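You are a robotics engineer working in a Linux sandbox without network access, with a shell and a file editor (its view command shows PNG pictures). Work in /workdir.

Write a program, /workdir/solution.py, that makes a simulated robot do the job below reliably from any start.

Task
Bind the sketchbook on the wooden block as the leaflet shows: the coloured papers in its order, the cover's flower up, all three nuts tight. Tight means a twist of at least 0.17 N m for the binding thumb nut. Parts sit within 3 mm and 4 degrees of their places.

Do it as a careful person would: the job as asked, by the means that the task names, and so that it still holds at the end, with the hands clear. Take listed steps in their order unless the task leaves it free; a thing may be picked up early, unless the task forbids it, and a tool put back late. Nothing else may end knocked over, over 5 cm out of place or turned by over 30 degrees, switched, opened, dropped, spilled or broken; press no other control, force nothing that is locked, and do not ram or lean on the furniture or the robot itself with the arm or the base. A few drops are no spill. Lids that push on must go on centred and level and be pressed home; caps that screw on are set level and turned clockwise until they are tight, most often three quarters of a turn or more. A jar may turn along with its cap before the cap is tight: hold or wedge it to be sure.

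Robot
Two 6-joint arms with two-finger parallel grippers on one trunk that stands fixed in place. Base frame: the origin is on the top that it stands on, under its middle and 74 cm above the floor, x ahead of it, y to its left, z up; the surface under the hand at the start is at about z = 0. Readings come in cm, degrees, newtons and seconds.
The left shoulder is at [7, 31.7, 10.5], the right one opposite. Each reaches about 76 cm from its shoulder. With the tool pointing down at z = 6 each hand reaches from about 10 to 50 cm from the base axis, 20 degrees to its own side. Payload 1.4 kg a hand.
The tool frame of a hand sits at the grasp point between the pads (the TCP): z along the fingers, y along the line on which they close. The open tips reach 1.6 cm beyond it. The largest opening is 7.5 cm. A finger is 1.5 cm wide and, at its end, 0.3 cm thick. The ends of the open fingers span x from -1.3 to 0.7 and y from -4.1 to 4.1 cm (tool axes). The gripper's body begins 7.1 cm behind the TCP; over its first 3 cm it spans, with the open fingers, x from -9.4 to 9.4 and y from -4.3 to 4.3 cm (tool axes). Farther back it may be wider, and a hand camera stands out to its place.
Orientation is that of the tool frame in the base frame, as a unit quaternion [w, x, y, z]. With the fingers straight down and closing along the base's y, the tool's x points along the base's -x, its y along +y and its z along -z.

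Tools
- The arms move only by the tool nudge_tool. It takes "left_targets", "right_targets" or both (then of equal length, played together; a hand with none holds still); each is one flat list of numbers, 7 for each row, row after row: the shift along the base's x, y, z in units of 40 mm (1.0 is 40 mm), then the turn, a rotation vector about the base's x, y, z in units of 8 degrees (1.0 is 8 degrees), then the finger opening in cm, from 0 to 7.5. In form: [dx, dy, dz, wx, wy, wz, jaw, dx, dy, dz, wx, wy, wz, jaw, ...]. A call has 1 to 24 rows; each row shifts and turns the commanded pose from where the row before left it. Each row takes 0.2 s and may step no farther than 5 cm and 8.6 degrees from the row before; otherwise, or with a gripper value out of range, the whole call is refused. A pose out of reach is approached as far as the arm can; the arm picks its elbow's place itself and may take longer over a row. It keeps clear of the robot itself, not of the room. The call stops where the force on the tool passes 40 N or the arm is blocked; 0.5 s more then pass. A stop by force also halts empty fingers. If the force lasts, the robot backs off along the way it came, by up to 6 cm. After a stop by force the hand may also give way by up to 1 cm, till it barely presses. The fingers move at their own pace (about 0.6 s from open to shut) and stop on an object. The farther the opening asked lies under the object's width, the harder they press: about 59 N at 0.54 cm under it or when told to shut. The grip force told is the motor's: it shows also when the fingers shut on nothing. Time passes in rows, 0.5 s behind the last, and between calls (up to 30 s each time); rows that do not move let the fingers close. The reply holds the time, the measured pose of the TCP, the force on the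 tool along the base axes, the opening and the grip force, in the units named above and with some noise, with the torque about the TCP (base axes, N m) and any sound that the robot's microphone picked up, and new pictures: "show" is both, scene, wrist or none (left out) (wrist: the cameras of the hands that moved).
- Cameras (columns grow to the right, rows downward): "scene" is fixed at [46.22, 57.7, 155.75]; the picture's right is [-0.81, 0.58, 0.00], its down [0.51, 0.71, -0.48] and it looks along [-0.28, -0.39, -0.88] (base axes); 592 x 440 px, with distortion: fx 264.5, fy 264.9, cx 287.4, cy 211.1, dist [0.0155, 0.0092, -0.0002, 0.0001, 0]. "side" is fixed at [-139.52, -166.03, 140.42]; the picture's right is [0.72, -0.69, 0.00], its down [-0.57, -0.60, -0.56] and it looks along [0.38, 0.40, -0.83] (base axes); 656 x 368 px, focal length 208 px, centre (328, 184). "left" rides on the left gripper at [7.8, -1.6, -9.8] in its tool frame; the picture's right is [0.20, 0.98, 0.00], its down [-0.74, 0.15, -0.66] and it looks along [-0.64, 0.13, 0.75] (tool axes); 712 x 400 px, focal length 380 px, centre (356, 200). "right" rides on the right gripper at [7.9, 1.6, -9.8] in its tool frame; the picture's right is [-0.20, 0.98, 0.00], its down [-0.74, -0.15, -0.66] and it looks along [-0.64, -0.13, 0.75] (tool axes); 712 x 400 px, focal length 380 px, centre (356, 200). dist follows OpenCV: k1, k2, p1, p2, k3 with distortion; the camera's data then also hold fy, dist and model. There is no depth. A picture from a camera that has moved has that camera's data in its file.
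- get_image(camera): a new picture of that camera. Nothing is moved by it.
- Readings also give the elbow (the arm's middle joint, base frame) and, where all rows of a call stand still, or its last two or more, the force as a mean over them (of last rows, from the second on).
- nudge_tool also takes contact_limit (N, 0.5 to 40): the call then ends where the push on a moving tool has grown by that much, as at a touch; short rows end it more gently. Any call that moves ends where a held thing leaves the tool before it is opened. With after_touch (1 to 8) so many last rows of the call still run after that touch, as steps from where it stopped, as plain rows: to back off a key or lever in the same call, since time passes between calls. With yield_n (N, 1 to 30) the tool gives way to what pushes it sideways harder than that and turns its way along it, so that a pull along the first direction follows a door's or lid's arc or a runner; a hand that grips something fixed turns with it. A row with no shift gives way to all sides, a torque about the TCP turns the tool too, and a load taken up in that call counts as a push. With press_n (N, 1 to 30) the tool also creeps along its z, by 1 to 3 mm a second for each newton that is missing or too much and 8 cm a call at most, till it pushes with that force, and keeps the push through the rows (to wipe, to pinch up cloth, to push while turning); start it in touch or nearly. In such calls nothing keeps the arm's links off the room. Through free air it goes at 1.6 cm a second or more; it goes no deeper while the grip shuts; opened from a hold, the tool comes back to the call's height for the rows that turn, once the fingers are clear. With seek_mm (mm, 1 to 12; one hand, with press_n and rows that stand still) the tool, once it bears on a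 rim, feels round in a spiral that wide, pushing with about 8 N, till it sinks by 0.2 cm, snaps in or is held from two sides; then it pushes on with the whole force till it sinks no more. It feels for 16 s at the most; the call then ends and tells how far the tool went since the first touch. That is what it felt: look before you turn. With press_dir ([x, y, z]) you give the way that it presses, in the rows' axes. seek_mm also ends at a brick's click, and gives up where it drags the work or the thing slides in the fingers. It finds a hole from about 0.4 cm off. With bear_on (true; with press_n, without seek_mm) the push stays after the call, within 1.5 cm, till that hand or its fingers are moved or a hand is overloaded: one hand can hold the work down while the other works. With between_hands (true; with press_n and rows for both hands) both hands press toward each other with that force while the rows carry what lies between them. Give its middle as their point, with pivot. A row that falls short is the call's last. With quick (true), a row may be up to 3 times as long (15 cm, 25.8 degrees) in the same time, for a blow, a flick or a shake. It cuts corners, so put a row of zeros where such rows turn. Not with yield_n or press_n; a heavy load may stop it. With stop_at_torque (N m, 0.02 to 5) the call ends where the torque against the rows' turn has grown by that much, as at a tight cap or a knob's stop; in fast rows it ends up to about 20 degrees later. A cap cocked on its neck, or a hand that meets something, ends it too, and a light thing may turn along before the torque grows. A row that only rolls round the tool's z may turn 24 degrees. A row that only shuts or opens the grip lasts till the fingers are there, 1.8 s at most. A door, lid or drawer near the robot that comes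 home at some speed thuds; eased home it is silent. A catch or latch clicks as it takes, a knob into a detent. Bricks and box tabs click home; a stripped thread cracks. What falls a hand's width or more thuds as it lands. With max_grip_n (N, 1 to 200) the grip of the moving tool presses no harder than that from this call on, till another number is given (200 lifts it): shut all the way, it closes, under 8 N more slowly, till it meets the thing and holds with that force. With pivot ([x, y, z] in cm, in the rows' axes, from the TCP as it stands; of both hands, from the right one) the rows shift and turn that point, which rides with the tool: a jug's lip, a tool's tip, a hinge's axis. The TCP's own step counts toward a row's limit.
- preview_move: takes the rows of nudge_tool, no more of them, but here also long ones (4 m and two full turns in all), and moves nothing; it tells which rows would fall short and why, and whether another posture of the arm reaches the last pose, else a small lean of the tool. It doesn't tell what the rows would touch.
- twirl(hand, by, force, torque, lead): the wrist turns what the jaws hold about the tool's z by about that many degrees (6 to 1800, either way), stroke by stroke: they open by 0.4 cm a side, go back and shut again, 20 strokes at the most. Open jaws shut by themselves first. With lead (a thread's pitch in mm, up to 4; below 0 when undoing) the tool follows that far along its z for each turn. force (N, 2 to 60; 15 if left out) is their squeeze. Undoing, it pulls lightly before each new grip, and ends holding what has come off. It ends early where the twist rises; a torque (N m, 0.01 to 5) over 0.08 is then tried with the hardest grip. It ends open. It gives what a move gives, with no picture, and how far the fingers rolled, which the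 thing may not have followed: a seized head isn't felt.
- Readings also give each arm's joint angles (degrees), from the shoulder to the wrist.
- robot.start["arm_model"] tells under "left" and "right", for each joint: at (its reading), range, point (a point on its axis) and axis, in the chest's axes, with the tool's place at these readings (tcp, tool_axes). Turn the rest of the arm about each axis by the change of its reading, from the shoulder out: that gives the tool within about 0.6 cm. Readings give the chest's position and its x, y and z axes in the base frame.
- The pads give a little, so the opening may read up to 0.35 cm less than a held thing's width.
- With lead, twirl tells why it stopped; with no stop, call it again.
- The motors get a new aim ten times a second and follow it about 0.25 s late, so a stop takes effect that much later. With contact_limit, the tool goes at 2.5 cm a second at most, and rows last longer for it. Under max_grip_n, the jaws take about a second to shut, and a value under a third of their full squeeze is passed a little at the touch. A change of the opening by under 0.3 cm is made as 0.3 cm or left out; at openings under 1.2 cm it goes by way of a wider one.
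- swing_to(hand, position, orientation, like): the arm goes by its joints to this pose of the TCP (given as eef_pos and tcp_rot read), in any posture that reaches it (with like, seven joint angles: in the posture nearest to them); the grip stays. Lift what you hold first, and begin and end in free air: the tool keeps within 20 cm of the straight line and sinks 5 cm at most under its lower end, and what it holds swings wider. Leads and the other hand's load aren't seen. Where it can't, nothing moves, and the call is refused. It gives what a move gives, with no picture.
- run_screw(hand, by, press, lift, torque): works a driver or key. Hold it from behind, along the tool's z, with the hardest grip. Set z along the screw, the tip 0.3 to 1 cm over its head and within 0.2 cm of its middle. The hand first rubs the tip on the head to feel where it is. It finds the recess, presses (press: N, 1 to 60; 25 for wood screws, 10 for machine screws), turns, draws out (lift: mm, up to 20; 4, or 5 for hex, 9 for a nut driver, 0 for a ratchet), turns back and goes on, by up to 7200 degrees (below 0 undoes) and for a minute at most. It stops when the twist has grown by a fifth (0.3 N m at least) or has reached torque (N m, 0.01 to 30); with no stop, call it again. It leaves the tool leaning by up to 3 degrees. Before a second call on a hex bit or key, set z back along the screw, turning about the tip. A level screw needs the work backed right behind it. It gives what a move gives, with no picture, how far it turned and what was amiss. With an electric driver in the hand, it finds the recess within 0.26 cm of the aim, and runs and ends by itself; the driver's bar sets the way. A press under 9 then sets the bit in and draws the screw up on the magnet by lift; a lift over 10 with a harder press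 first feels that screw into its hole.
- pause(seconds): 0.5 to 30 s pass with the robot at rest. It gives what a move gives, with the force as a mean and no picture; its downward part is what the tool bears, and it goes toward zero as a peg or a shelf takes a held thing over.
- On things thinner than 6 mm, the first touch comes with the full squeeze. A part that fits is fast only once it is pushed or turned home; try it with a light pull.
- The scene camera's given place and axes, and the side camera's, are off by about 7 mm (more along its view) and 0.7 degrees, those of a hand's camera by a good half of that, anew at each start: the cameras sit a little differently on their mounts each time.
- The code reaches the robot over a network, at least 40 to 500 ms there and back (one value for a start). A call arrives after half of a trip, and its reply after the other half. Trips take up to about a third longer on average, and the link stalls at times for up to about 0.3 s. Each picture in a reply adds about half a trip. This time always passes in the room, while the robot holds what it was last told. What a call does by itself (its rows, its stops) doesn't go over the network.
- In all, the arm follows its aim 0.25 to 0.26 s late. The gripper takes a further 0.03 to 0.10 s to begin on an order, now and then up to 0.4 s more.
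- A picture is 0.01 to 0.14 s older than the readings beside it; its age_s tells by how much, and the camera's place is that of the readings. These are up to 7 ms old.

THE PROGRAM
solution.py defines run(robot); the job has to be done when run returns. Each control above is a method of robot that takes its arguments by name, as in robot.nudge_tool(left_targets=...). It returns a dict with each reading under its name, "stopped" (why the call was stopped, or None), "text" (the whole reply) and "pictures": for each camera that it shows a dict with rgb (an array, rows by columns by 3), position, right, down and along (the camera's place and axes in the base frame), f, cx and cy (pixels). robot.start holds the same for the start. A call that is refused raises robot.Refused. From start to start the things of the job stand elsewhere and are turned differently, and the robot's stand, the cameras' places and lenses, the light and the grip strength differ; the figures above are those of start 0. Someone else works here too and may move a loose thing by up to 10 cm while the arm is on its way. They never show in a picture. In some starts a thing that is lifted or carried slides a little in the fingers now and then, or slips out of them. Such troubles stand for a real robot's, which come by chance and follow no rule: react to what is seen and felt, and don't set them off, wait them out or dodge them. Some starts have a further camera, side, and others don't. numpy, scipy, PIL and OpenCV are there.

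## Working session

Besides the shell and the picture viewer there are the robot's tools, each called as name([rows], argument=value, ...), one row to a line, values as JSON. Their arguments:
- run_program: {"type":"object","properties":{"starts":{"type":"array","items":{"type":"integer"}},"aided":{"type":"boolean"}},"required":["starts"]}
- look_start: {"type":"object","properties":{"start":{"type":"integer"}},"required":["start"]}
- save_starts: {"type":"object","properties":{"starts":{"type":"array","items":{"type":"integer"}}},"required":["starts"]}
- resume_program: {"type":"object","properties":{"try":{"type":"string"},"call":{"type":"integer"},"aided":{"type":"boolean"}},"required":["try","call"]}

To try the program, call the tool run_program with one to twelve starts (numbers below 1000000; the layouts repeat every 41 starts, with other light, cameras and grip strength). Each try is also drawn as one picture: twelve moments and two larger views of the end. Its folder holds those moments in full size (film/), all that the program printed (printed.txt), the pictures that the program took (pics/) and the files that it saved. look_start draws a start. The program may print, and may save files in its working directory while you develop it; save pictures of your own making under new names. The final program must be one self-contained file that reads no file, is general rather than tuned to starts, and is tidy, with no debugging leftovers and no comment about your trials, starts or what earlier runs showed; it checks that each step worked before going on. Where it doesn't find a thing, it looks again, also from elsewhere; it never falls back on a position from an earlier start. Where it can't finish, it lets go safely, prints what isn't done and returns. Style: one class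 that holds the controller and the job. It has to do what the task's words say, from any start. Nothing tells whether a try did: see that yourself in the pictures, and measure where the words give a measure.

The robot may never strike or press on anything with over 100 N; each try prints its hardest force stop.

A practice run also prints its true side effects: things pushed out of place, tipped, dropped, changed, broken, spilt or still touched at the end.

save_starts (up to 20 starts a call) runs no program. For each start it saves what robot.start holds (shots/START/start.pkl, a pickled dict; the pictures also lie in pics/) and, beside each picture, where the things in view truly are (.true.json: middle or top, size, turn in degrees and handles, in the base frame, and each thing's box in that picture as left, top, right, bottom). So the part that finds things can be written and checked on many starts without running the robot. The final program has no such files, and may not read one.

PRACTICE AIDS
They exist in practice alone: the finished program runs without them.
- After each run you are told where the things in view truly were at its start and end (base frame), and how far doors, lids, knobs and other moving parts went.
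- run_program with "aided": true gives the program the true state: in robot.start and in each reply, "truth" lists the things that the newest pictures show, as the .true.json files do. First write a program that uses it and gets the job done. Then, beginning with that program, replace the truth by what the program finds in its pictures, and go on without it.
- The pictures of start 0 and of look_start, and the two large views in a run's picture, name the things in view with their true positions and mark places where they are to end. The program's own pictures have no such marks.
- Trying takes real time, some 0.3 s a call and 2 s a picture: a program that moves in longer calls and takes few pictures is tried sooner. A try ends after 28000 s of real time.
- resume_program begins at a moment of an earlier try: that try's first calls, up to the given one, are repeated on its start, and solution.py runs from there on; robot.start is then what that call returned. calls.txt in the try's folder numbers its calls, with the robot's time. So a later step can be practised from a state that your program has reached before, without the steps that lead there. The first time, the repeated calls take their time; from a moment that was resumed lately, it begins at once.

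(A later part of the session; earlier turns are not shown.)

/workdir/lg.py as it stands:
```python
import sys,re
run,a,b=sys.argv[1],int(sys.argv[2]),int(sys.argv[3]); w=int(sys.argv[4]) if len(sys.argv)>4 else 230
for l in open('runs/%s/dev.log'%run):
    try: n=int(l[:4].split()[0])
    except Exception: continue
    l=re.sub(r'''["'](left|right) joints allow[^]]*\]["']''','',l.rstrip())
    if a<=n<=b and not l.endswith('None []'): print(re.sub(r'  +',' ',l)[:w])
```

```bash
cd /workdir && sed -n 278,345p src/e_job.py
```

```text
            way = self.way_to(hand, self.hold_at(hand, goal))
            self.step(hand, way * (1 if norm(rest[:3]) > 0.3 else 0.7), pace=0.6)
        if off > 0.6:
            raise self.Failed("the %s could not be lined up" % self.held[hand][0])

    def slip_in(self, hand, goal, watch, points, below):
        """Lowers a part until these points of it are below a height; where it stays on a rim, it feels round."""
        self.line(hand, self.hold_at(hand, goal), pace=0.2, corrections=0)
        for radius in (0.2, 0.35, 0):
            pose = watch()
            self.note_held(hand, pose)
            if carry(pose, points)[:, 2].max() < below:
                return
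            if radius:
                angles = np.linspace(0, 2 * np.pi, 11)
                circle = np.vstack([(0, 0), radius * np.c_[np.cos(angles), np.sin(angles)], (0, 0)])
                self.step(hand, gap(pose, goal) * [1, 1, 0, 0, 0, 1])
                self.play(hand, [np.r_[change, 0, 0, 0, 0] for change in np.diff(circle, axis=0)])
        raise self.Failed("the %s did not slip into its place" % self.held[hand][0])

    def sight_widely(self, view, name, doubt, wide, least, shape=None, step=0.2):
        """A part's pose; it is sought more widely where it is not plainly seen at the expected place."""
        fit = self.sight([view], name, doubt, shape, tries=2000, step=step)
        if fit.share < 0.7:
            pinched = [inverse(in_hand)[:3, 3] for held, in_hand in self.held.values() if held == name]
            wider = self.sight([view], name, wide, shape, tries=10000, step=step, pivot=sum(pinched, np.zeros(3)))
            fit = wider if wider.share > fit.share + 0.12 else fit
        if fit.share < least:
            raise self.Failed("the %s is not seen where it should be" % name)
        return fit.pose

    def watch_held(self, along, about_):
        """Where the left camera sees the part in the left hand; it may have slid in the fingers."""
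        name = self.held[LEFT][0]
        turns = np.array([1, 1, 0.01 if name in NUTS else 1])
        return self.sight_widely(self.look(LEFT), name, spread(along, about_ * turns), spread(0.4, 8 * turns), 0.45)

    def watch_posts(self):
        """Looks down on the block and notes where the posts' tips are."""
        self.travel(LEFT, WATCH @ inverse(MOUNT[LEFT]))
        self.jaws(LEFT, WIDEST)
        view = self.look(LEFT)
        self.poses["bar"] = SEAT
        self.poses["bar"] = self.sight_widely(view, "bar", spread((0.12, 0.12, 0.01), (0.01, 0.01, 0.5)),
                                              spread((0.6, 0.15, 0.01), (0.01, 0.01, 1)), 0.4, TIPS, 0.06)
        return view

    # The post bar.

    def seat_bar(self):
        self.fetch("bar", [SEAT, shift(0, 0, 3) @ SEAT])
        self.travel(LEFT, self.hold_at(LEFT, shift(0, 0, 3) @ SEAT), pace=2.5)
        self.align(LEFT, shift(0, 0, 1.5) @ SEAT, partial(self.watch_held, 0.3, 2), 0.15)
        closely = partial(self.watch_held, 0.1, 0.5)
        self.align(LEFT, shift(0, 0, 0.65) @ SEAT, closely, 0.06)
        self.slip_in(LEFT, shift(0, 0, -0.25) @ SEAT, closely, [(0, -PITCH, 0), (0, PITCH, 0)], SEAT[2, 3] + 0.22)
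        self.let_go(LEFT, LOOSE["bar"].opening, SEAT)
        self.back_off(LEFT, 4)
        fit = self.sight([self.look(LEFT)], "bar", spread(0.2, 2), tries=1500)
        self.poses["bar"] = fit.pose
        rest = gap(SEAT, fit.pose)
        if fit.share < 0.55:
            self.forget("bar")
        if fit.share < 0.55 or norm(rest[:2]) > 0.3 or rest[2] > 0.2 or norm(rest[3:]) > 3 * DEG:
            raise self.Failed("the bar does not sit in its groove")

    def clear_nuts(self):
        """Moves the nuts that the finished stack would put out of reach."""
```

```bash
cd /workdir && sed -n 345,362p src/e_job.py; cat src/d_control.py
```

```text
        """Moves the nuts that the finished stack would put out of reach."""
        for name in NUTS:
            if (name in self.poses and self.choose_grasp(name, LOOSE[name].moving)
                    and not self.choose_grasp(name, LOOSE[name].fitting, without=ORDER, extra=FINISHED)):
                self.set_aside(name)
                if name not in self.poses:
                    self.find(name)
                    raise self.Failed("the %s was not where it had been" % name)

    # The covers and papers.

    def draw_sheet(self, name):
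        """The left hand takes a sheet: by its inner top corner in the rack, or where it can if it has fallen."""
        if name not in self.poses:
            self.find(name)
        opening = self.pinch_fallen(name) if name in self.tumbled else self.pinch_racked(name)
        if thickness(name) / 3 < self.jaws(LEFT, 0, max_grip_n=200) < 1:
            self.take(LEFT, name)
class Binder:
    """Drives both arms by sight and does the job."""

    class Failed(Exception):
        """A step could not be done."""

    class Short(Failed):
        """An arm could not follow its rows."""

    def __init__(self, robot):
        self.robot = robot
        self.state = robot.start
        self.opening = {hand: WIDEST for hand in FOOT}
        # Per arm: its foot in the work frame, joint offsets, joint give per N m, and its camera's mount.
        self.prior = {hand: np.r_[np.add(FOOT[hand], (-38, -36, 0)), np.zeros(9), 0, 0.03, 0.03, 0.7, 0.6, 0.6,
                                  np.zeros(6)] for hand in FOOT}
        self.doubt = {hand: np.r_[5, 5, 0.7, np.array([1.2, 1.2, 3]) * DEG, 0.01, 1.5, 1.5, 4, 3, 3,
                                  0.01, 0.15, 0.15, 0.6, 0.6, 0.8, 0.25, 0.25, 0.5, [0.3 * DEG] * 3] for hand in FOOT}
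        self.model = {hand: self.prior[hand].copy() for hand in FOOT}
        self.covariance = {hand: np.diag(self.doubt[hand] ** 2) for hand in FOOT}
        self.trim = {hand: np.eye(4) for hand in FOOT}
        self.sightings = {hand: [] for hand in FOOT}
        self.mounts = {hand: [] for hand in FOOT}
        self.shapes = {"board": board_shape(), "block": BLOCK, "bar": BAR, "strip": STRIP}
        self.shapes.update({name: NUT for name in NUTS})
        self.poses = {"board": np.eye(4), "block": np.eye(4), "strip": STRIP_REST}
        for name, slot in SLOTS.items():
            self.shapes[name] = sheet_shape(thickness(name))
            self.poses[name] = slot_pose(*slot)
        self.held = {}
        self.held_width = {}
        self.last_seen = {}
        self.misses = Counter()
        self.tumbled = set()
        self.threaded = []
        self.random = np.random.default_rng(0)

    # Where the arms are.

    def reading(self, hand):
        """The TCP's pose as the motors tell it, from the arm's foot."""
        w, x, y, z = self.state[hand + "_tcp_rot"]
        return motion(np.r_[np.subtract(self.state[hand + "_eef_pos"], FOOT[hand]),
                            Rotation.from_quat([x, y, z, w]).as_rotvec()])

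    @staticmethod
    def picture_pose(picture):
        return axes(picture["right"], picture["down"], picture["along"], picture["position"])

    def joints(self, hand):
        return joints_for(self.reading(hand))

    @staticmethod
    def true_links(model, joints):
        return motion(model[:6]) @ link_frames(joints + model[6:12] + model[12:18] * gravity_torques(joints))

    def true_camera(self, hand, model, joints):
        return self.true_links(model, joints)[..., 6, :, :] @ MOUNT[hand] @ motion(model[18:])

    def tool(self, hand):
        """The TCP's true pose in the work frame."""
        return self.trim[hand] @ self.true_links(self.model[hand], self.joints(hand))[6]

    def solve(self, hand, pose):
        """The joint readings at which the TCP truly has this pose, or each of these poses."""
        model = self.model[hand]
        joints = true = joints_for(inverse(self.trim[hand] @ motion(model[:6])) @ np.asarray(pose))
        for _ in range(2):
            joints = true - model[6:12] - model[12:18] * gravity_torques(np.nan_to_num(joints))
        return joints

    def calibrate(self, hand):
        """Refits the arm's model to all its sightings of the board and of its own fingers."""
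        joints, cameras, weights = (np.array(part) for part in zip(*self.sightings[hand]))

        def misses(model):
            errors = (weights @ gap(self.true_camera(hand, model, joints), cameras)[..., None])[..., 0]
            errors /= (1 + (errors ** 2).sum(1, keepdims=True) / 20) ** 0.25
            return np.concatenate([errors.ravel(), (model - self.prior[hand]) / self.doubt[hand]]
                                  + [weight @ (model[18:] - mount) for mount, weight in self.mounts[hand]])

        result = least_squares(misses, self.model[hand], x_scale=self.doubt[hand], max_nfev=8)
        self.model[hand] = result.x
        self.covariance[hand] = inverse(result.jac.T @ result.jac)

    # What is where.

    def pose_of(self, name):
        for hand, (held, in_hand) in self.held.items():
            if held == name:
                return self.tool(hand) @ in_hand
        return self.poses[name]

    def scene(self, without=()):
        names = list(self.poses) + [name for name, _ in self.held.values()]
        return [part for name in dict.fromkeys(names) if name not in without
                for part in placed(self.pose_of(name), self.shapes[name])]

    def balls(self, hand, joints, opening, load):
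        """Centres and radii of the balls that cover an arm, its hand and a load, for rows of joint angles."""
        links = self.trim[hand] @ self.true_links(self.model[hand], joints)
        on_hand = hand_balls(hand, opening)
        if load:
            on_hand = np.vstack([on_hand, shape_balls(placed(load[1], self.shapes[load[0]]))])
        centres = [carry(links[:, link], [place]) for link, place, _ in ARM_BALLS]
        return (np.concatenate(centres + [carry(links[:, 6], on_hand[:, :3])], 1),
                np.r_[[radius for _, _, radius in ARM_BALLS], on_hand[:, 3]])

    def clearance(self, hand, joints, opening=None, load=None, without=(), extra=(), facing=None):
        """For rows of joint angles, the least distance of the arm from the things, the other arm and itself."""
        other = OTHER[hand]
        facing = self.joints(other) if facing is None else np.array(facing, float)
        centres, radii = self.balls(hand, joints, self.opening[hand] if opening is None else opening, load)
        things = self.scene(tuple(without) + ((load[0],) if load else ())) + KEEP_OUT + list(extra)
        things += placed(motion(self.model[hand][:6]) @ shift(*-np.array(FOOT[hand])), MAST)
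        theirs, their_radii = self.balls(other, facing[None], self.opening[other], None)
        points = centres.reshape(-1, 3)
        free = np.minimum(distances(things, points), (cdist(points, theirs[0]) - their_radii).min(1))
        free = (free.reshape(len(joints), -1) - radii)[:, len(FOOT_BALLS):]
        inner, outer = slice(len(FOOT_BALLS + UPPER_BALLS)), slice(len(ARM_BALLS), None)
        own = norm(centres[:, outer, None] - centres[:, None, inner], axis=-1) - radii[outer, None] - radii[inner]
        return np.minimum(free.min(1), own.min((1, 2)))

    # Looking.

    def snap(self, hand):
        """A view from a hand's camera, placed by the arm's model."""
        picture = self.robot.get_image(camera=hand)["pictures"][hand]
        read = shift(*-np.array(FOOT[hand])) @ self.picture_pose(picture) @ inverse(MOUNT[hand])
        view = SimpleNamespace(
            hand=hand, joints=joints_for(read), rgb=picture["rgb"], focal=picture["f"], distances=None,
            centre=np.array([picture["cx"], picture["cy"]]) - 0.5, opening=self.state[hand + "_width"],
            image=cv2.GaussianBlur(picture["rgb"].astype(np.float32), (0, 0), 0.6))
        view.camera = self.trim[hand] @ self.true_camera(hand, self.model[hand], view.joints)
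        self.mask_hands(view)
        return view

    def mask_hands(self, view):
        hand, other = view.hand, OTHER[view.hand]
        covered = np.zeros(view.rgb.shape[:2], np.uint8)
        into = inverse(MOUNT[hand] @ motion(self.model[hand][18:]))
        for hull in hand_hulls(view.opening):
            cv2.fillConvexPoly(covered, cv2.convexHull(np.int32(pixels(view, carry(into, hull)))), 1)
        centres, radii = self.balls(other, self.joints(other)[None], self.opening[other], None)
        for centre, radius in zip(carry(inverse(view.camera), centres[0]), radii):
            if centre[2] > max(radius, 0.5 * norm(centre)):
                size = (radius + 0.5) * view.focal * norm(centre) / centre[2] ** 2
                cv2.circle(covered, tuple(int(k) for k in pixels(view, centre)), int(size), 1, -1)
        covered[[0, -1]] = covered[:, [0, -1]] = 1
        view.free = 1 - cv2.dilate(covered, np.ones((7, 7), np.uint8))
        view.distances = None

    def sight_fingers(self, view):
        """Finds the camera's mount from the outline of the open fingers."""
        mount = MOUNT[view.hand]
        own = SimpleNamespace(**{**vars(view), "camera": mount, "distances": None,
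                                 "free": np.pad(np.ones_like(view.free)[5:-5, 5:-5], 5)})
        fit = fit_pose([own], finger_edges(view.opening), np.eye(4), np.r_[0.4, 0.3, 0.45, [0.3 * DEG] * 3],
                       pivot=mount[:3, 3], step=0.15, tries=3000)
        if fit.share > 0.88:
            to_camera = np.kron(np.eye(2), mount[:3, :3].T)
            weight = self.weight(to_camera @ fit.information @ to_camera.T, spread(0.03, 0.05))
            self.mounts[view.hand].append((gap(np.eye(4), inverse(mount) @ inverse(fit.pose) @ mount), weight))
            self.model[view.hand][18:] = np.median([seen for seen, _ in self.mounts[view.hand]], 0)
            self.mask_hands(view)

    @staticmethod
    def weight(information, floor):
        """Whitening matrix of a fit's pose, with allowance for model errors."""
        covariance = 9 * inverse(information + np.diag(spread(20, 50) ** -2)) + np.diag(floor ** 2)
        return inverse(np.linalg.cholesky(covariance))

    def locate(self, view):
        """Finds the view's camera from the edges of the board and its things, and learns from it."""
        hand, model = view.hand, self.model[view.hand]
        camera = self.true_camera(hand, model, view.joints)
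        nudged = [self.true_camera(hand, model + step, view.joints) for step in np.diag(self.doubt[hand] * 1e-3)]
        slopes = gap(camera, np.array(nudged)).T / (self.doubt[hand] * 1e-3)
        doubt = 1.5 * slopes @ self.covariance[hand] @ slopes.T + np.diag(spread(0.12, 0.25) ** 2)
        carried = [name for name, _ in self.held.values()]
        fixed = self.scene(carried)
        in_front = [part for name in carried for part in placed(self.pose_of(name), self.shapes[name])]
        view.camera = camera
        vague = np.sqrt(np.trace(doubt[:3, :3]) + 900 * np.trace(doubt[3:, 3:]))
        for widen, tries in ((1, 0), (3, 4000))[int(vague > 0.5):] if vague < 1.5 else ((1, 40000),):
            fit = fit_pose([view], fixed, np.eye(4), widen * doubt, in_front, camera[:3, 3], 0.5, tries,
                           (12, 8, 5, 3, 2) if tries else (6, 4, 3, 2))
            view.located = fit.share > (0.6 if vague < 1.5 else 0.72) and fit.matched > 60
            if view.located:
                break
        if vague < 1 and tries and fit.share < 0.75 and self.follow_board(view, fixed, in_front, fit.share):
            return self.locate(view)
        if view.located:
            view.camera = inverse(fit.pose) @ camera
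            kept = [seen for seen in self.sightings[hand] if np.abs(seen[0] - view.joints).max() > 3]
            weight = self.weight(fit.information, spread(0.07, 0.15))
            self.sightings[hand] = kept + [(view.joints, view.camera, weight)]
            self.calibrate(hand)
        self.trim[hand] = view.camera @ inverse(self.true_camera(hand, self.model[hand], view.joints))
        return fit

    def follow_board(self, view, fixed, in_front, share):
        """Where the board has plainly been pushed along the table, moves the arms' feet in its frame."""
        fit = fit_pose([view], fixed, np.eye(4), spread((3, 3, 0.15), (0.2, 0.2, 4)), in_front, (-6, 0, 0), 0.5, 20000,
                       (12, 8, 5, 3, 2))
        if fit.share < max(0.75, share + 0.15) or fit.matched < 200 or norm(gap(np.eye(4), fit.pose) / spread(0.5, 1)) < 1:
            return False
        for hand in FOOT:
            for model in (self.model[hand], self.prior[hand]):
                model[:6] = gap(np.eye(4), inverse(fit.pose) @ motion(model[:6]))
            self.sightings[hand] = [(joints, inverse(fit.pose) @ camera, weight)
                                    for joints, camera, weight in self.sightings[hand]]
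        return True

    def look(self, hand):
        view = self.snap(hand)
        if len(self.mounts[hand]) < 4 and view.opening > WIDEST - 0.2:
            self.sight_fingers(view)
        self.locate(view)
        return view

    def sight(self, views, name, doubt, shape=None, expected=None, tries=0, **options):
        """Fits one thing's pose near where it is expected."""
        fit = partial(fit_pose, views, shape or self.shapes[name], self.pose_of(name) if expected is None else expected,
                      doubt, self.scene([name]), **{"step": 0.25, **options})
        near = fit()
        if not tries:
            return near
        searched = fit(tries=tries)
        return searched if searched.share > near.share + 0.02 else near

    # Moving.

    def play(self, hand, steps, **options):
        """Sends rows of shifts and turns; tells whether all of them ran."""
        for first in range(0, len(steps), 24):
            rows = [np.r_[step[:3] / 4, step[3:] / DEG / 8, self.opening[hand]] for step in steps[first:first + 24]]
            self.state = self.robot.nudge_tool(**{hand + "_targets": np.concatenate(rows).tolist()}, **options)
            if hand in self.held and self.state[hand + "_width"] < self.held_width[hand] / 2:
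                raise self.lose(hand)
            if self.state["stopped"]:
                if not {"contact_limit", "stop_at_torque"} & set(options):
                    raise self.Failed("the %s arm was stopped: %s" % (hand, self.state["stopped"]))
                return False
            if "out of reach" in self.state["text"]:
                raise self.Short("the %s arm fell short" % hand)
        return True

    def step(self, hand, change, pace=1.5, **options):
        """Moves by a shift and a rotation vector, at pace cm a row."""
        count = int(max(norm(change[:3]) / pace, norm(change[3:]) / DEG / min(4 * pace, 7))) + 1
        return self.play(hand, [change / count] * count, **options)

    def way_to(self, hand, pose):
        joints = self.solve(hand, pose)
        if np.isnan(joints).any():
            raise self.Failed("a pose is out of reach")
        return gap(self.reading(hand), link_frames(joints)[6])

    def line(self, hand, pose, pace=1.5, within=0.12, corrections=3, **options):
        """Goes straight to a pose, then makes up for the sag until it is within so many cm."""
        if not self.step(hand, self.way_to(hand, pose), pace, **options):
            return False
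        for _ in range(corrections):
            rest = self.way_to(hand, pose)
            if norm(rest[:3]) < within and norm(rest[3:]) < 3.5 * within * DEG:
                break
            if not self.step(hand, rest, pace, **options):
                return False
        return True

    def route(self, hand, goal, wanted):
        """Corners of a clear path in joint space."""
        start, load, margin = self.joints(hand), self.held.get(hand), wanted
        ends = self.clearance(hand, np.array([start, goal]), load=load) - 0.25

        def clear(a, b):
            count = int(np.abs(b - a).max() / 2.5) + 2
            along = self.random.permutation(np.linspace(a, b, count))
            for joints in np.array_split(along, count // 6 + 1):
                away = np.abs(joints[:, None] - [start, goal]).max(-1)
                if (self.clearance(hand, joints, load=load) < np.minimum(margin, (ends + away / 12).min(1))).any():
                    return False
            return True

        if clear(start, goal):
            return [start, goal]
        reached = {0: [start], 1: [goal]}
        for attempt in range(300):
            margin = wanted * min(1, 1.5 - attempt / 240)
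            middle = start + (goal - start) * self.random.uniform(0, 1) + [0, -10, -5, 0, 0, 0]
            via = np.clip(middle + self.random.normal(0, 8 + attempt / 8, 6), LOWEST + 9, HIGHEST - 9)
            if not supple(via) or self.clearance(hand, via[None], load=load)[0] < margin:
                continue
            sides = [side for side in reached if clear(reached[side][0], via)]
            if len(sides) == 2:
                return [start, via, goal]
            for side in sides:
                for other in reached[1 - side][1:][-3:]:
                    if clear(via, other):
                        return [start, other, via, goal] if side else [start, via, other, goal]
                reached[side].append(via)
        raise self.Failed("no clear way for the %s arm" % hand)

    def swing(self, hand, goal, pace=3.5):
        """Goes round everything to these joint angles; takes a wider way where the arm falls short."""
        self.trim[hand] = np.eye(4)
        for margin in (2.0, 3.5, 5.0):
            corners, steps = self.route(hand, np.array(goal, float), margin), []
            for a, b in zip(corners, corners[1:]):
                fine = link_frames(np.linspace(a, b, 21))[:, 6]
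                moves = gap(fine[:-1], fine[1:])
                count = int(20 * max(norm(moves[:, :3], axis=1).max() / pace,
                                     norm(moves[:, 3:], axis=1).max() / DEG / (2 * pace))) + 1
                tools = link_frames(np.linspace(a, b, count + 1))[:, 6]
                steps += list(gap(tools[:-1], tools[1:]))
            with suppress(self.Short):
                return self.play(hand, steps)
        raise self.Failed("the %s arm did not get to its place" % hand)

    def park(self, hand):
        if np.abs(self.joints(hand) - PARKED[hand]).max() > 4:
            self.swing(hand, PARKED[hand])

    def through(self, hand, poses, pace=1.5, **options):
        """Goes through these poses in one go, starting from the first, where the hand is taken to be."""
        joints = self.solve(hand, poses)
        if np.isnan(joints).any():
            raise self.Failed("a pose is out of reach")
        readings, steps = link_frames(joints)[:, 6], []
        for change in gap(readings[:-1], readings[1:]):
            count = int(max(norm(change[:3]) / pace, norm(change[3:]) / DEG / 8.3)) + 1
            steps += [change / count] * count
        return self.play(hand, steps, **options)

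    def back_off(self, hand, by, pace=1.5):
        self.step(hand, np.r_[-by * self.tool(hand)[:3, 2], 0, 0, 0], pace)

    def lift(self, hand, by, pace=0.8, **options):
        return self.step(hand, np.array([0, 0, by, 0, 0, 0.0]), pace, **options)

    def travel(self, hand, pose, pace=3.5, within=0.3):
        """Goes round everything to this pose."""
        self.trim[hand] = np.eye(4)
        goal = self.solve(hand, pose)
        if joint_room(goal) < 0:
            raise self.Failed("a pose is out of reach")
        self.swing(hand, goal, pace)
        rest = self.way_to(hand, pose)
        if norm(rest[:3]) > within or norm(rest[3:]) > 3.5 * within * DEG:
            self.line(hand, pose, within=within)

    def jaws(self, hand, opening, **options):
        """Sets the opening and gives the one that was reached."""
        self.opening[hand] = opening
        self.play(hand, [np.zeros(6)] * 2, **options)
        return self.state[hand + "_width"]
```

```bash
cd /workdir && python3 lg.py 022_start95 578 612 200; echo; python3 lg.py 022_start100 552 580 200; echo; python3 lg.py 022_start102 62 92 200
```

```text
578 jaws left 0 F[-1. -0. -0.] T[-0.03 0. 0.01] w2.20 g 21.5
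579 through left 19 err [-0.02 0.18 0.07 | -0.11 -0.12 1.54] F[ 2. -0. 2.] T[0.07 0.14 0.15] w2.15 g 21.4
580 jaws left 3.4 F[-2. -0. -1.] T[0.01 0.01 0.02] w3.36 g 0.0
581 through left 19 err [0.25 0.05 0.12 | -0.05 -0.39 -0.98] F[-1. 0. -1.] T[ 0.02 0. -0.02] w3.36 g 0.1
583 line left [ 2.6 -0.48 11.9 ] err [-0.05 0.06 -0.08 | 0.22 0.20 0.09] F[-0. -1. -2.] T[ 0. -0.04 0.01] w3.36 room 16
584 jaws left 0 F[3. 0. 0.] T[-0.01 0.07 -0.02] w2.20 g 20.9
585 !! nudge_tool stopped in row 8 (left hand): the torque grew by the amount asked; the commanded pose is now the measured one []
585 through left 19 err [-0.26 -0.47 -0.08 | 0.22 -0.28 97.41] F[-1. 0. 0.] T[ 0.09 0.12 -0.07] w2.17 g 22.3
586 jaws left 3.4 F[-1. -2. -0.] T[-0.01 -0.02 -0.02] w3.36 g 0.0
587 step left [-0.58 -0.46 2.91 | 0.00 0.00 0.00] went [-0.53 -0.47 2.76 | -0.12 -0.06 0.24] F[ 2. 0. -0.] T[-0.01 -0.02 -0.03] w3.36
587 MARK nut 1 t 957.8
588 jaws left 4.0 F[-0. 1. -2.] T[ 0.03 -0.02 -0.04] w3.97 g 0.1
588 route left 1 vias to [ 75. -36. 140. 70. -11. 62.] 0.0s
590 !! nudge_tool None ["left hand out of reach, approached as far as the arm can: row 1 (row 1: the arm would meet the robot's body; short by 0.4 cm and 1.0 degrees)"]
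590 TROUBLE the left arm fell short
591 jaws left 4.0 F[1. 0. 1.] T[0. 0.02 0.04] w3.97 g 0.1
591 route left 0 vias to [ 75. -36. 140. 70. -11. 62.] 0.0s
592 !! nudge_tool None ["left hand out of reach, approached as far as the arm can: row 1 (row 1: the arm would meet the robot's body; short by 0.4 cm and 1.0 degrees)"]
592 route left 0 vias to [ 75. -36. 140. 70. -11. 62.] 0.0s
593 !! nudge_tool None ["left hand out of reach, approached as far as the arm can: row 1 (row 1: the arm would meet the robot's body; short by 0.3 cm and 1.0 degrees)"]
593 route left 0 vias to [ 75. -36. 140. 70. -11. 62.] 0.0s
594 !! nudge_tool None ["left hand out of reach, approached as far as the arm can: row 1 (row 1: the arm would meet the robot's body; short by 0.3 cm and 1.0 degrees)"]
594 TROUBLE the left arm did not get to its place
595 jaws left 4.0 F[ 0. -0. 1.] T[-0.01 0.03 0.01] w3.97 g 0.0
595 route left 0 vias to [ 75. -36. 140. 70. -11. 62.] 0.0s
596 !! nudge_tool None ["left hand out of reach, approached as far as the arm can: row 1 (row 1: the arm would meet the robot's body; short by 0.3 cm and 1.0 degrees)"]
596 route left 0 vias to [ 75. -36. 140. 70. -11. 62.] 0.0s
597 !! nudge_tool None ["left hand out of reach, approached as far as the arm can: row 1 (row 1: the arm would meet the robot's body; short by 0.3 cm and 1.0 degrees)"]
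597 route left 0 vias to [ 75. -36. 140. 70. -11. 62.] 0.0s
598 !! nudge_tool None ["left hand out of reach, approached as far as the arm can: row 1 (row 1: the arm would meet the robot's body; short by 0.3 cm and 1.0 degrees)"]
598 TROUBLE the left arm did not get to its place
599 jaws left 4.0 F[-0. 0. 1.] T[0.03 0.02 0.01] w3.97 g 0.1
599 route left 0 vias to [ 75. -36. 140. 70. -11. 62.] 0.0s
602 !! nudge_tool None ["left hand out of reach, approached as far as the arm can: row 1 (row 1: the arm would meet the robot's body; short by 0.3 cm and 1.0 degrees)"]
602 TROUBLE the left arm fell short
603 jaws left 4.0 F[0. 0. 1.] T[-0.02 0.03 0.05] w3.97 g 0.0
603 route left 0 vias to [ 75. -36. 140. 70. -11. 62.] 0.0s
604 !! nudge_tool None ["left hand out of reach, approached as far as the arm can: row 1 (row 1: the arm would meet the robot's body; short by 0.4 cm and 1.0 degrees)"]
604 route left 0 vias to [ 75. -36. 140. 70. -11. 62.] 0.0s
607 !! nudge_tool None ["left hand out of reach, approached as far as the arm can: row 1 (row 1: the arm would meet the robot's body; short by 0.3 cm and 1.0 degrees)"]
607 TROUBLE the left arm fell short
608 jaws left 4.0 F[ 0. -0. 0.] T[ 0. 0.02 -0.01] w3.97 g 0.0
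608 route left 0 vias to [ 75. -36. 140. 70. -11. 62.] 0.0s
610 locate left 0.72 298 [-0.17 0.01 0.07 | -0.14 0.08 -0.11]
610 sight nut 2 0.90 65 at [-25.45 8.27 0.58 | 0.00 -0.03 10.00] d [0.02 0.00 -0.03 | 0.01 -0.03 -0.00] truth [ 2.8 -0.1 10.5] y-121 t0 [-25.4 8.3 0.6] y-60 t0
611 !! nudge_tool None ["left hand out of reach, approached as far as the arm can: row 1 (row 1: the arm would meet the robot's body; short by 0.8 cm and 0.0 degrees)"]
611 TROUBLE the left arm fell short
611 route left 0 vias to [ 60. -15. 92. 75. 0. 0.] 0.0s

552 jaws left 7.5 F[-0. -1. -2.] T[ 0.02 -0.03 0.02] w7.50 g 0.1
553 locate left 0.85 661 [-0.01 -0.00 0.01 | -0.01 0.05 -0.17]
553 sight bar 1.00 69 at [2.67 -0.06 5.88 | 0.00 -0.00 0.06] d [-0.03 -0.06 0.00 | 0.00 -0.00 0.06] truth [ 2.8 -0.1 8. ] y-90 t0
553 sight strip 0.91 208 at [2.66 -0.11 9.75 | 0.10 -0.07 0.26] d [-0.01 -0.04 0.00 | 0.10 -0.07 0.27] truth [ 2.8 -0.1 9.7] y90 t0
553 MARK lay_strip t 949.3
554 jaws left 4.0 F[-1. -1. -1.] T[ 0.03 -0.02 0.01] w3.99 g 0.2
554 route left 1 vias to [ 50. -10. 123. 65. 0. -90.] 0.3s
556 locate left 0.80 152 [-0.05 0.10 -0.06 | 0.06 0.27 -0.04]
556 sight nut 1 0.78 32 at [-11.63 5.22 1.42 | -0.03 -0.05 140.00] d [-0.00 -0.00 -0.08 | 0.03 -0.04 -0.00] truth [-11.5 5.1 1.5] y-46 t0 [-17.6 5.4 1.5] y17 t0 [-17. -6.2 1.5] y84 t0
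557 line left [-11.63 5.22 4.92] err [0.02 -0.06 0.03 | -0.20 0.34 -0.31] F[-1. 1. 1.] T[-0.01 0.01 -0.03] w3.99 room 28
558 locate left 0.79 85 [0.03 -0.01 0.01 | -0.01 -0.01 -0.06]
558 sight nut 1 0.00 0 at [-11.63 5.22 1.42 | -0.03 -0.05 140.00] d [0.00 0.00 0.00 | 0.00 0.00 0.00] truth [-17.6 5.4 1.5] y17 t0 [-17. -6.2 1.5] y84 t0
559 step left [0.02 0.01 3.00 | 0.00 0.00 0.00] went [0.14 0.04 2.91 | 0.11 -0.03 -0.00] F[-1. 0. -1.] T[ 0.02 0. -0.01] w3.99
560 jaws left 7.5 F[-1. 0. -1.] T[0.02 0.01 0. ] w7.50 g 0.1
560 route left 0 vias to [ 70. 0. 82. 85. -40. -90.] 0.0s
562 locate left 0.90 853 [0.01 0.01 0.03 | 0.05 0.05 -0.12]
562 route left 0 vias to [ 90. -20. 110. 80. -35. -65.] 0.0s
564 locate left 0.91 423 [0.04 0.04 0.04 | -0.04 0.11 -0.08]
564 detect 2 1s [('nut 1', '[-11.47 5.19 1.22 | 0.00 0.00 0.00]')] truth [-11.5 5.1 1.5] y-46 t0 [-17.6 5.4 1.5] y17 t0 [-17. -6.2 1.5] y84 t0
565 jaws left 4.0 F[ 0. -1. -0.] T[-0.02 -0.04 0.01] w3.99 g 0.1
565 route left 0 vias to [ 49. -11. 125. 65. 0. -100.] 0.0s
567 locate left 0.80 129 [-0.00 0.04 -0.01 | 0.09 0.15 -0.10]
567 sight nut 1 0.75 15 at [-11.75 5.29 1.22 | 0.01 0.04 150.00] d [-0.27 0.10 -0.00 | -0.02 0.02 0.00] truth [-11.5 5.1 1.5] y-46 t0 [-17.6 5.4 1.5] y17 t0 [-17. -6.2 1.5] y84 t0
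568 line left [-11.74 5.29 4.72] err [0.08 0.04 0.11 | -0.21 0.23 -0.03] F[-0. -1. 2.] T[-0.02 -0.02 0. ] w3.99 room 18
569 locate left 0.73 85 [0.01 -0.05 -0.10 | -0.00 0.05 -0.17]
569 sight nut 1 0.00 0 at [-11.75 5.29 1.22 | 0.01 0.04 150.00] d [0.00 0.00 0.00 | 0.00 0.00 0.00] truth [-17.6 5.4 1.5] y17 t0 [-17. -6.2 1.5] y84 t0
570 step left [0.02 0.01 3.00 | 0.00 0.00 0.00] went [0.05 -0.04 2.73 | 0.12 -0.02 -0.11] F[ 0. 1. -1.] T[-0.01 -0.01 -0.01] w3.99
571 jaws left 7.5 F[ 1. 0. -1.] T[ 0.02 0. -0.01] w7.50 g 0.1
571 route left 0 vias to [ 70. 0. 82. 85. -40. -90.] 0.0s
573 locate left 0.90 866 [-0.02 0.02 0.02 | 0.02 0.04 -0.06]
573 route left 0 vias to [ 90. -20. 110. 80. -35. -65.] 0.0s
575 locate left 0.91 428 [0.03 0.01 0.02 | -0.03 0.10 -0.05]
575 detect 2 1s [('nut 1', None)] truth [-11.5 5.1 1.5] y-46 t0 [-17.6 5.4 1.5] y17 t0 [-17. -6.2 1.5] y84 t0
575 route left 0 vias to [ 45. 0. 82. 85. -40. -90.] 0.0s
577 locate left 0.88 754 [-0.03 -0.06 0.03 | 0.19 -0.03 -0.10]
577 detect 3 1s [('nut 1', '[-11.52 5.19 1.51 | 0.00 0.00 0.00]')] truth [-11.5 5.1 1.5] y-46 t0 [-17.6 5.4 1.5] y17 t0
578 jaws left 4.0 F[-2. -1. -2.] T[ 0.05 0.02 -0.04] w3.99 g 0.0
578 route left 1 vias to [ 49. -12. 124. 66. 0. -100.] 0.0s
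580 line left [-11.52 5.19 8.31] err [0.16 -0.02 -0.03 | -0.07 0.10 0.20] F[-1. -2. -1.] T[-0.03 -0.02 0.01] w3.99 room 17

 62 step left [0.01 0.05 0.14 | 0.21 -0.05 -0.02] went [0.03 -0.04 0.06 | 0.26 -0.12 -0.20] F[-1. -0. -3.] T[ 0.02 -0.01 0.02] w0.47
 63 locate left 0.99 153 [-0.01 0.00 -0.00 | -0.09 0.02 0.12]
 63 sight bar 0.93 352 at [2.74 -0.05 6.39 | -0.15 -0.02 0.02] d [0.04 0.05 -0.00 | -0.01 0.01 0.07] truth [ 2.8 -0.1 8.5] y-90 t0
 64 line left [ 2.46 -0.11 8.89] err [-0.06 -0.02 0.27 | -0.15 0.10 0.02] F[1. 0. 2.] T[-0.07 0.05 0.01] w0.47 room 30
 65 locate left 0.98 175 [0.02 -0.02 0.05 | 0.06 0.02 0.03]
 65 sight bar 0.92 284 at [2.68 -0.05 5.92 | -0.11 0.25 -0.14] d [0.03 -0.01 -0.02 | -0.02 0.12 -0.19] truth [ 2.7 -0.1 8. ] y-90 t0
 66 jaws left 2.6 F[-0. -0. 0.] T[0. 0.05 0.02] w2.57 g 0.0
 67 step left [-0.97 -0.02 3.88 | 0.00 0.00 0.00] went [-0.75 -0.05 3.57 | 0.00 -0.12 -0.00] F[ 0. 0. -2.] T[ 0. -0.03 0.06] w2.57
 68 locate left 0.90 430 [0.01 0.06 -0.05 | -0.14 0.05 -0.09]
 68 sight bar 0.92 288 at [2.73 -0.03 5.94 | -0.24 -0.53 0.02] d [0.03 -0.03 0.06 | -0.24 -0.53 0.02] truth [ 2.7 -0.1 8. ] y-90 t0
 68 MARK seat_bar t 139.8
 69 jaws left 4.0 F[ 1. -0. 1.] T[ 0. -0.02 0.01] w3.98 g 0.0
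 69 route left 1 vias to [14. 23. 86. 49. -1. 0.] 0.1s
 71 locate left 0.93 314 [0.04 0.09 -0.03 | -0.04 -0.08 0.01]
 71 sight nut 3 0.64 7 at [7.87 6.12 1.56 | -0.01 -0.01 10.00] d [0.01 -0.10 -0.01 | -0.01 -0.01 0.00] truth [7.9 6.2 1.5] y6 t0
 72 step left [-1.01 -0.20 2.82 | 0.00 0.00 0.00] went [-0.79 -0.18 2.67 | -0.22 -0.06 -0.03] F[-0. -0. -1.] T[ 0.01 -0.02 -0.01] w3.98
 73 jaws left 7.5 F[-2. -1. -0.] T[ 0.03 -0.02 -0.01] w7.46 g 0.0
 73 route left 0 vias to [ 32. -2. 91. 65. -26. -101.] 0.0s
 75 locate left 0.95 804 [0.03 0.02 0.04 | -0.08 -0.12 -0.18]
 75 route left 0 vias to [-3. -1. 88. 74. 25. 72.] 0.1s
 78 locate left 0.91 462 [-0.10 0.06 0.00 | -0.06 -0.08 0.18]
 78 detect 2 1s [('nut 3', '[7.92 6.23 1.47 | 0.00 0.00 0.00]')] truth [7.9 6.2 1.5] y6 t0
 78 TROUBLE the nut 3 was not where it had been
 79 jaws left 4.0 F[-1. 0. -2.] T[ 0. -0.02 0. ] w3.98 g 0.1
 79 route left 1 vias to [15. 24. 86. 50. -4. 11.] 0.0s
 81 line left [5.49 6.23 7.84] err [0.03 -0.01 -0.01 | 0.05 -0.08 -0.03] F[-2. -0. 0.] T[ 0.01 0.03 -0.02] w3.98 room 38
 82 locate left 0.92 268 [0.04 -0.06 -0.01 | -0.03 -0.07 -0.36]
 82 sight nut 3 0.62 5 at [8.13 6.30 1.50 | 0.00 0.00 -0.00] d [0.21 0.07 0.03 | 0.00 0.00 -0.00]
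 83 step left [-1.03 0.01 2.82 | 0.00 0.00 0.00] went [-0.72 0.10 2.58 | -0.06 -0.03 0.34] F[-1. -1. -1.] T[ 0.05 -0.04 -0.01] w3.98
 84 jaws left 7.5 F[2. 0. 1.] T[ 0.01 -0.01 0.03] w7.46 g 0.1
 84 route left 0 vias to [ 45. 9. 85. 72. -42. -103.] 0.0s
 86 locate left 0.91 955 [0.09 -0.06 -0.00 | -0.02 -0.05 -0.22]
 86 route left 0 vias to [-16. -5. 101. 67. 41. 77.] 0.1s
 89 locate left 0.96 427 [-0.11 0.07 -0.00 | -0.05 -0.17 0.12]
 89 detect 2 1s [('nut 3', '[7.89 6.21 1.52 | 0.00 0.00 0.00]')] truth [7.9 6.2 1.5] y6 t0
 89 TROUBLE the nut 3 was not where it had been
 90 jaws left 4.0 F[-1. 1. -1.] T[-0.03 -0.01 -0.01] w3.98 g 0.1
 90 route left 1 vias to [14. 23. 87. 49. -1. 0.] 0.1s
 92 line left [5.5 5.79 7.89] err [-0.04 -0.06 -0.05 | -0.08 0.10 0.20] F[-2. 0. -0.] T[ 0. 0.03 -0.04] w3.98 room 39
```

```bash
cd /workdir && grep -a -h "out of reach" runs/022_start*/dev.log | sed 's/.*nudge_tool None//' | cut -c1-200 | sed 's/short by.*//' | sort | uniq -c | sort -rn | head -20; python3 lg.py 022_start96 120 128 220; python3 lg.py 022_start96 150 156 220;  python3 lg.py 022_start100 227 232 220; python3 lg.py 022_start98 860 880 220
```

```text
     11  ["left hand out of reach, approached as far as the arm can: row 1 (row 1: the arm would meet the robot's body; 
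      2  ['right hand out of reach, approached as far as the arm can: row 8 (row 8: the arm would meet the other arm; 
      2  ["left hand out of reach, approached as far as the arm can: row 1 (row 1: the arm can't take that pose from this posture; 
      1  ['right hand out of reach, approached as far as the arm can: row 7 (row 7: the arm would meet the other arm; 
      1  ['left hand out of reach, approached as far as the arm can: row 3 (row 3: joint 4 at its end (1 is at the shoulder); 
      1  ['left hand out of reach, approached as far as the arm can: row 2 (row 2: joint 4 at its end (1 is at the shoulder); 
120 line right [-7.12 -5.41 8.65] err [0.01 -0.04 0.04 | -0.17 0.11 0.23] F[-1. -1. 2.] T[-0.04 0.05 -0.03] w0.22 room 20
121 sight back cover 0.97 178 at [-2.13 0.00 8.33 | -0.29 1.97 0.27] d [-0.01 0.02 0.01 | -0.11 -0.01 0.04] truth [-2.1 0. 8.3] y90 t178
122 line right [-7.11 -5.43 7.73] err [-0.03 0.09 -0.07 | -0.11 0.07 -0.02] F[-1. -4. 1.] T[-0.09 0.01 0.05] w0.22 room 20
123 sight back cover 0.97 179 at [-1.99 0.07 7.29 | -0.23 1.89 0.03] d [0.13 -0.02 -0.03 | -0.12 -0.05 0.06] truth [-2. 0.1 7.3] y90 t178
124 jaws right 1.0 F[-0. 1. 1.] T[-0.05 0.03 0. ] w1.02 g 0.7
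125 !! nudge_tool None ['right hand out of reach, approached as far as the arm can: row 8 (row 8: the arm would meet the other arm; short by 0.5 cm and 2.0 degrees)']
125 TROUBLE the right arm fell short
126 step left [0.00 0.00 3.50 | 0.00 0.00 0.00] went [0.01 0.07 3.57 | 0.02 0.13 0.15] F[ 0. -1. -2.] T[ 0.03 -0.04 0.01] w7.47
127 step right [0.00 0.00 3.50 | 0.00 0.00 0.00] went [-0.08 0.06 3.68 | 0.78 -0.05 0.17] F[ 0. -0. -2.] T[ 0.05 -0.01 -0.07] w1.02
127 route right 1 vias to [ 25. -25. 120. 15. 0. 90.] 0.2s
151 line left [ 1.96 3.39 25.83] err [0.02 -0.04 0.02 | -0.08 0.24 -0.11] F[ 2. 0. -0.] T[0.04 0.02 0. ] w2.64 room 20
152 jaws left 7.5 F[ 1. -0. -1.] T[0.03 0.03 0.02] w7.50 g 0.1
153 locate left 0.87 664 [0.03 0.03 0.09 | -0.06 -0.06 -0.17]
153 sight bar 1.00 69 at [2.70 -0.04 5.89 | -0.00 0.00 0.32] d [0.00 -0.04 0.01 | -0.00 0.00 0.32] truth [ 2.7 -0.1 8. ] y-90 t0
153 TROUBLE no clear way for the right arm
153 route right 0 vias to [ 48. -8. 119. -10. -14. 94.] 0.0s
154 route left 0 vias to [ 34. -11. 96. 68. -26. -95.] 0.0s
156 jaws left 7.5 F[-0. -0. 0.] T[-0.05 0.01 -0.01] w7.50 g 0.0
227 line right [-7.68 -5.53 8.36] err [-0.01 0.01 -0.02 | 0.00 -0.10 -0.01] F[-1. -2. 0.] T[-0.07 0.02 0.03] w0.42 room 27
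228 sight yellow paper 0.96 178 at [-2.05 -0.01 8.29 | -0.23 1.70 0.01] d [0.06 -0.01 -0.01 | -0.23 -0.08 0.02] truth [-2. 0. 8.2] y90 t178
229 jaws right 1.2 F[-1. -3. 0.] T[-0.07 0. -0.03] w1.24 g 0.1
230 !! nudge_tool None ['right hand out of reach, approached as far as the arm can: row 7 (row 7: the arm would meet the other arm; short by 0.3 cm and 0.0 degrees)']
230 TROUBLE the right arm fell short
231 step left [0.00 0.00 3.50 | 0.00 0.00 0.00] went [0.03 -0.04 3.57 | -0.04 -0.13 -0.06] F[-2. -2. -2.] T[-0.01 -0.03 0.02] w7.48
232 step right [0.00 0.00 3.50 | 0.00 0.00 0.00] went [-0.13 0.08 3.56 | -0.01 0.01 0.36] F[ 0. -0. -1.] T[ 0.05 -0.03 -0.05] w1.24
232 route right 0 vias to [ 25. -25. 120. 15. 0. 90.] 0.0s
860 line left [ 2.67 -5.62 11.9 ] err [0.02 0.05 -0.02 | 0.02 -0.06 0.08] F[-1. 1. -0.] T[ 0.03 0.01 -0.03] w3.38 room 9
861 jaws left 0 F[ 1. -0. -0.] T[ 0.02 -0.01 -0.01] w2.27 g 54.2
862 through left 2 err [0.01 0.04 0.00 | 0.14 -0.19 1.50] F[ 4. -1. 3.] T[0. 0.21 0.15] w2.27 g 54.2
863 through left 2 err [0.03 0.02 0.00 | -0.10 -0.08 3.40] F[2. 0. 3.] T[0.04 0.08 0.5 ] w2.27 g 53.9
864 through left 2 err [0.08 0.07 -0.00 | -0.01 -0.28 2.63] F[ 2. -1. 3.] T[0.03 0.1 0.31] w2.22 g 54.3
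865 through left 2 err [0.14 0.08 -0.01 | 0.25 -0.40 1.26] F[ 2. -1. 1.] T[0.02 0.1 0.16] w2.14 g 54.3
866 through left 2 err [0.23 0.11 -0.00 | 0.04 -0.62 3.78] F[ 5. -0. 2.] T[0.06 0.18 0.66] w2.11 g 54.1
867 !! nudge_tool None ["left hand out of reach, approached as far as the arm can: row 1 (row 1: the arm can't take that pose from this posture; short by 0.0 cm and 4.0 degrees)"]
867 TROUBLE the left arm fell short
868 step left [0.00 0.00 3.50 | 0.00 0.00 0.00] went [-0.19 -0.06 3.72 | -0.04 -0.39 -0.15] F[0. 0. 0.] T[ 0. -0.02 0.04] w3.41
869 jaws left 3.4 F[-0. -0. -1.] T[0.01 0.02 0. ] w3.41 g 0.1
869 route left 1 vias to [-2. 19. 77. 71. 0. -4.] 0.0s
871 line left [ 2.35 -5.24 11.9 ] err [-0.27 0.06 -0.00 | -0.08 0.32 -0.15] F[ 0. -0. 1.] T[-0.03 0.03 0. ] w3.41 room 22
872 through left 12 err [-0.15 0.15 -0.09 | -0.29 0.17 -0.30] F[-1. -0. -0.] T[-0.03 -0.07 -0.05] w3.41 g 0.1
873 line left [ 2.67 -5.62 11.9 ] err [-0.00 0.04 -0.03 | 0.19 0.10 -0.05] F[2. 0. 1.] T[-0.06 0.01 -0.03] w3.41 room 8
874 jaws left 0 F[ 0. 1. -1.] T[-0.01 -0.04 0.03] w2.26 g 53.4
875 through left 2 err [0.02 0.04 -0.02 | 0.15 -0.15 4.37] F[ 5. -1. 4.] T[0.07 0.22 0.67] w2.27 g 53.6
876 !! nudge_tool None ["left hand out of reach, approached as far as the arm can: row 1 (row 1: the arm can't take that pose from this posture; short by 0.0 cm and 4.0 degrees)"]
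876 TROUBLE the left arm fell short
877 step left [0.00 0.00 3.50 | 0.00 0.00 0.00] went [0.05 -0.16 3.53 | -0.10 -0.21 -0.19] F[-3. 0. -1.] T[ 0.05 -0.01 -0.01] w3.38
878 jaws left 3.4 F[-3. 1. -2.] T[ 0.01 -0.03 0.02] w3.38 g 0.0
878 route left 1 vias to [-2. 19. 77. 71. 0. -4.] 0.0s
880 line left [ 2.35 -5.24 11.9 ] err [0.07 0.04 0.04 | 0.17 -0.01 -0.23] F[ 0. 0. -0.] T[0.04 0.03 0.02] w3.38 room 22
```

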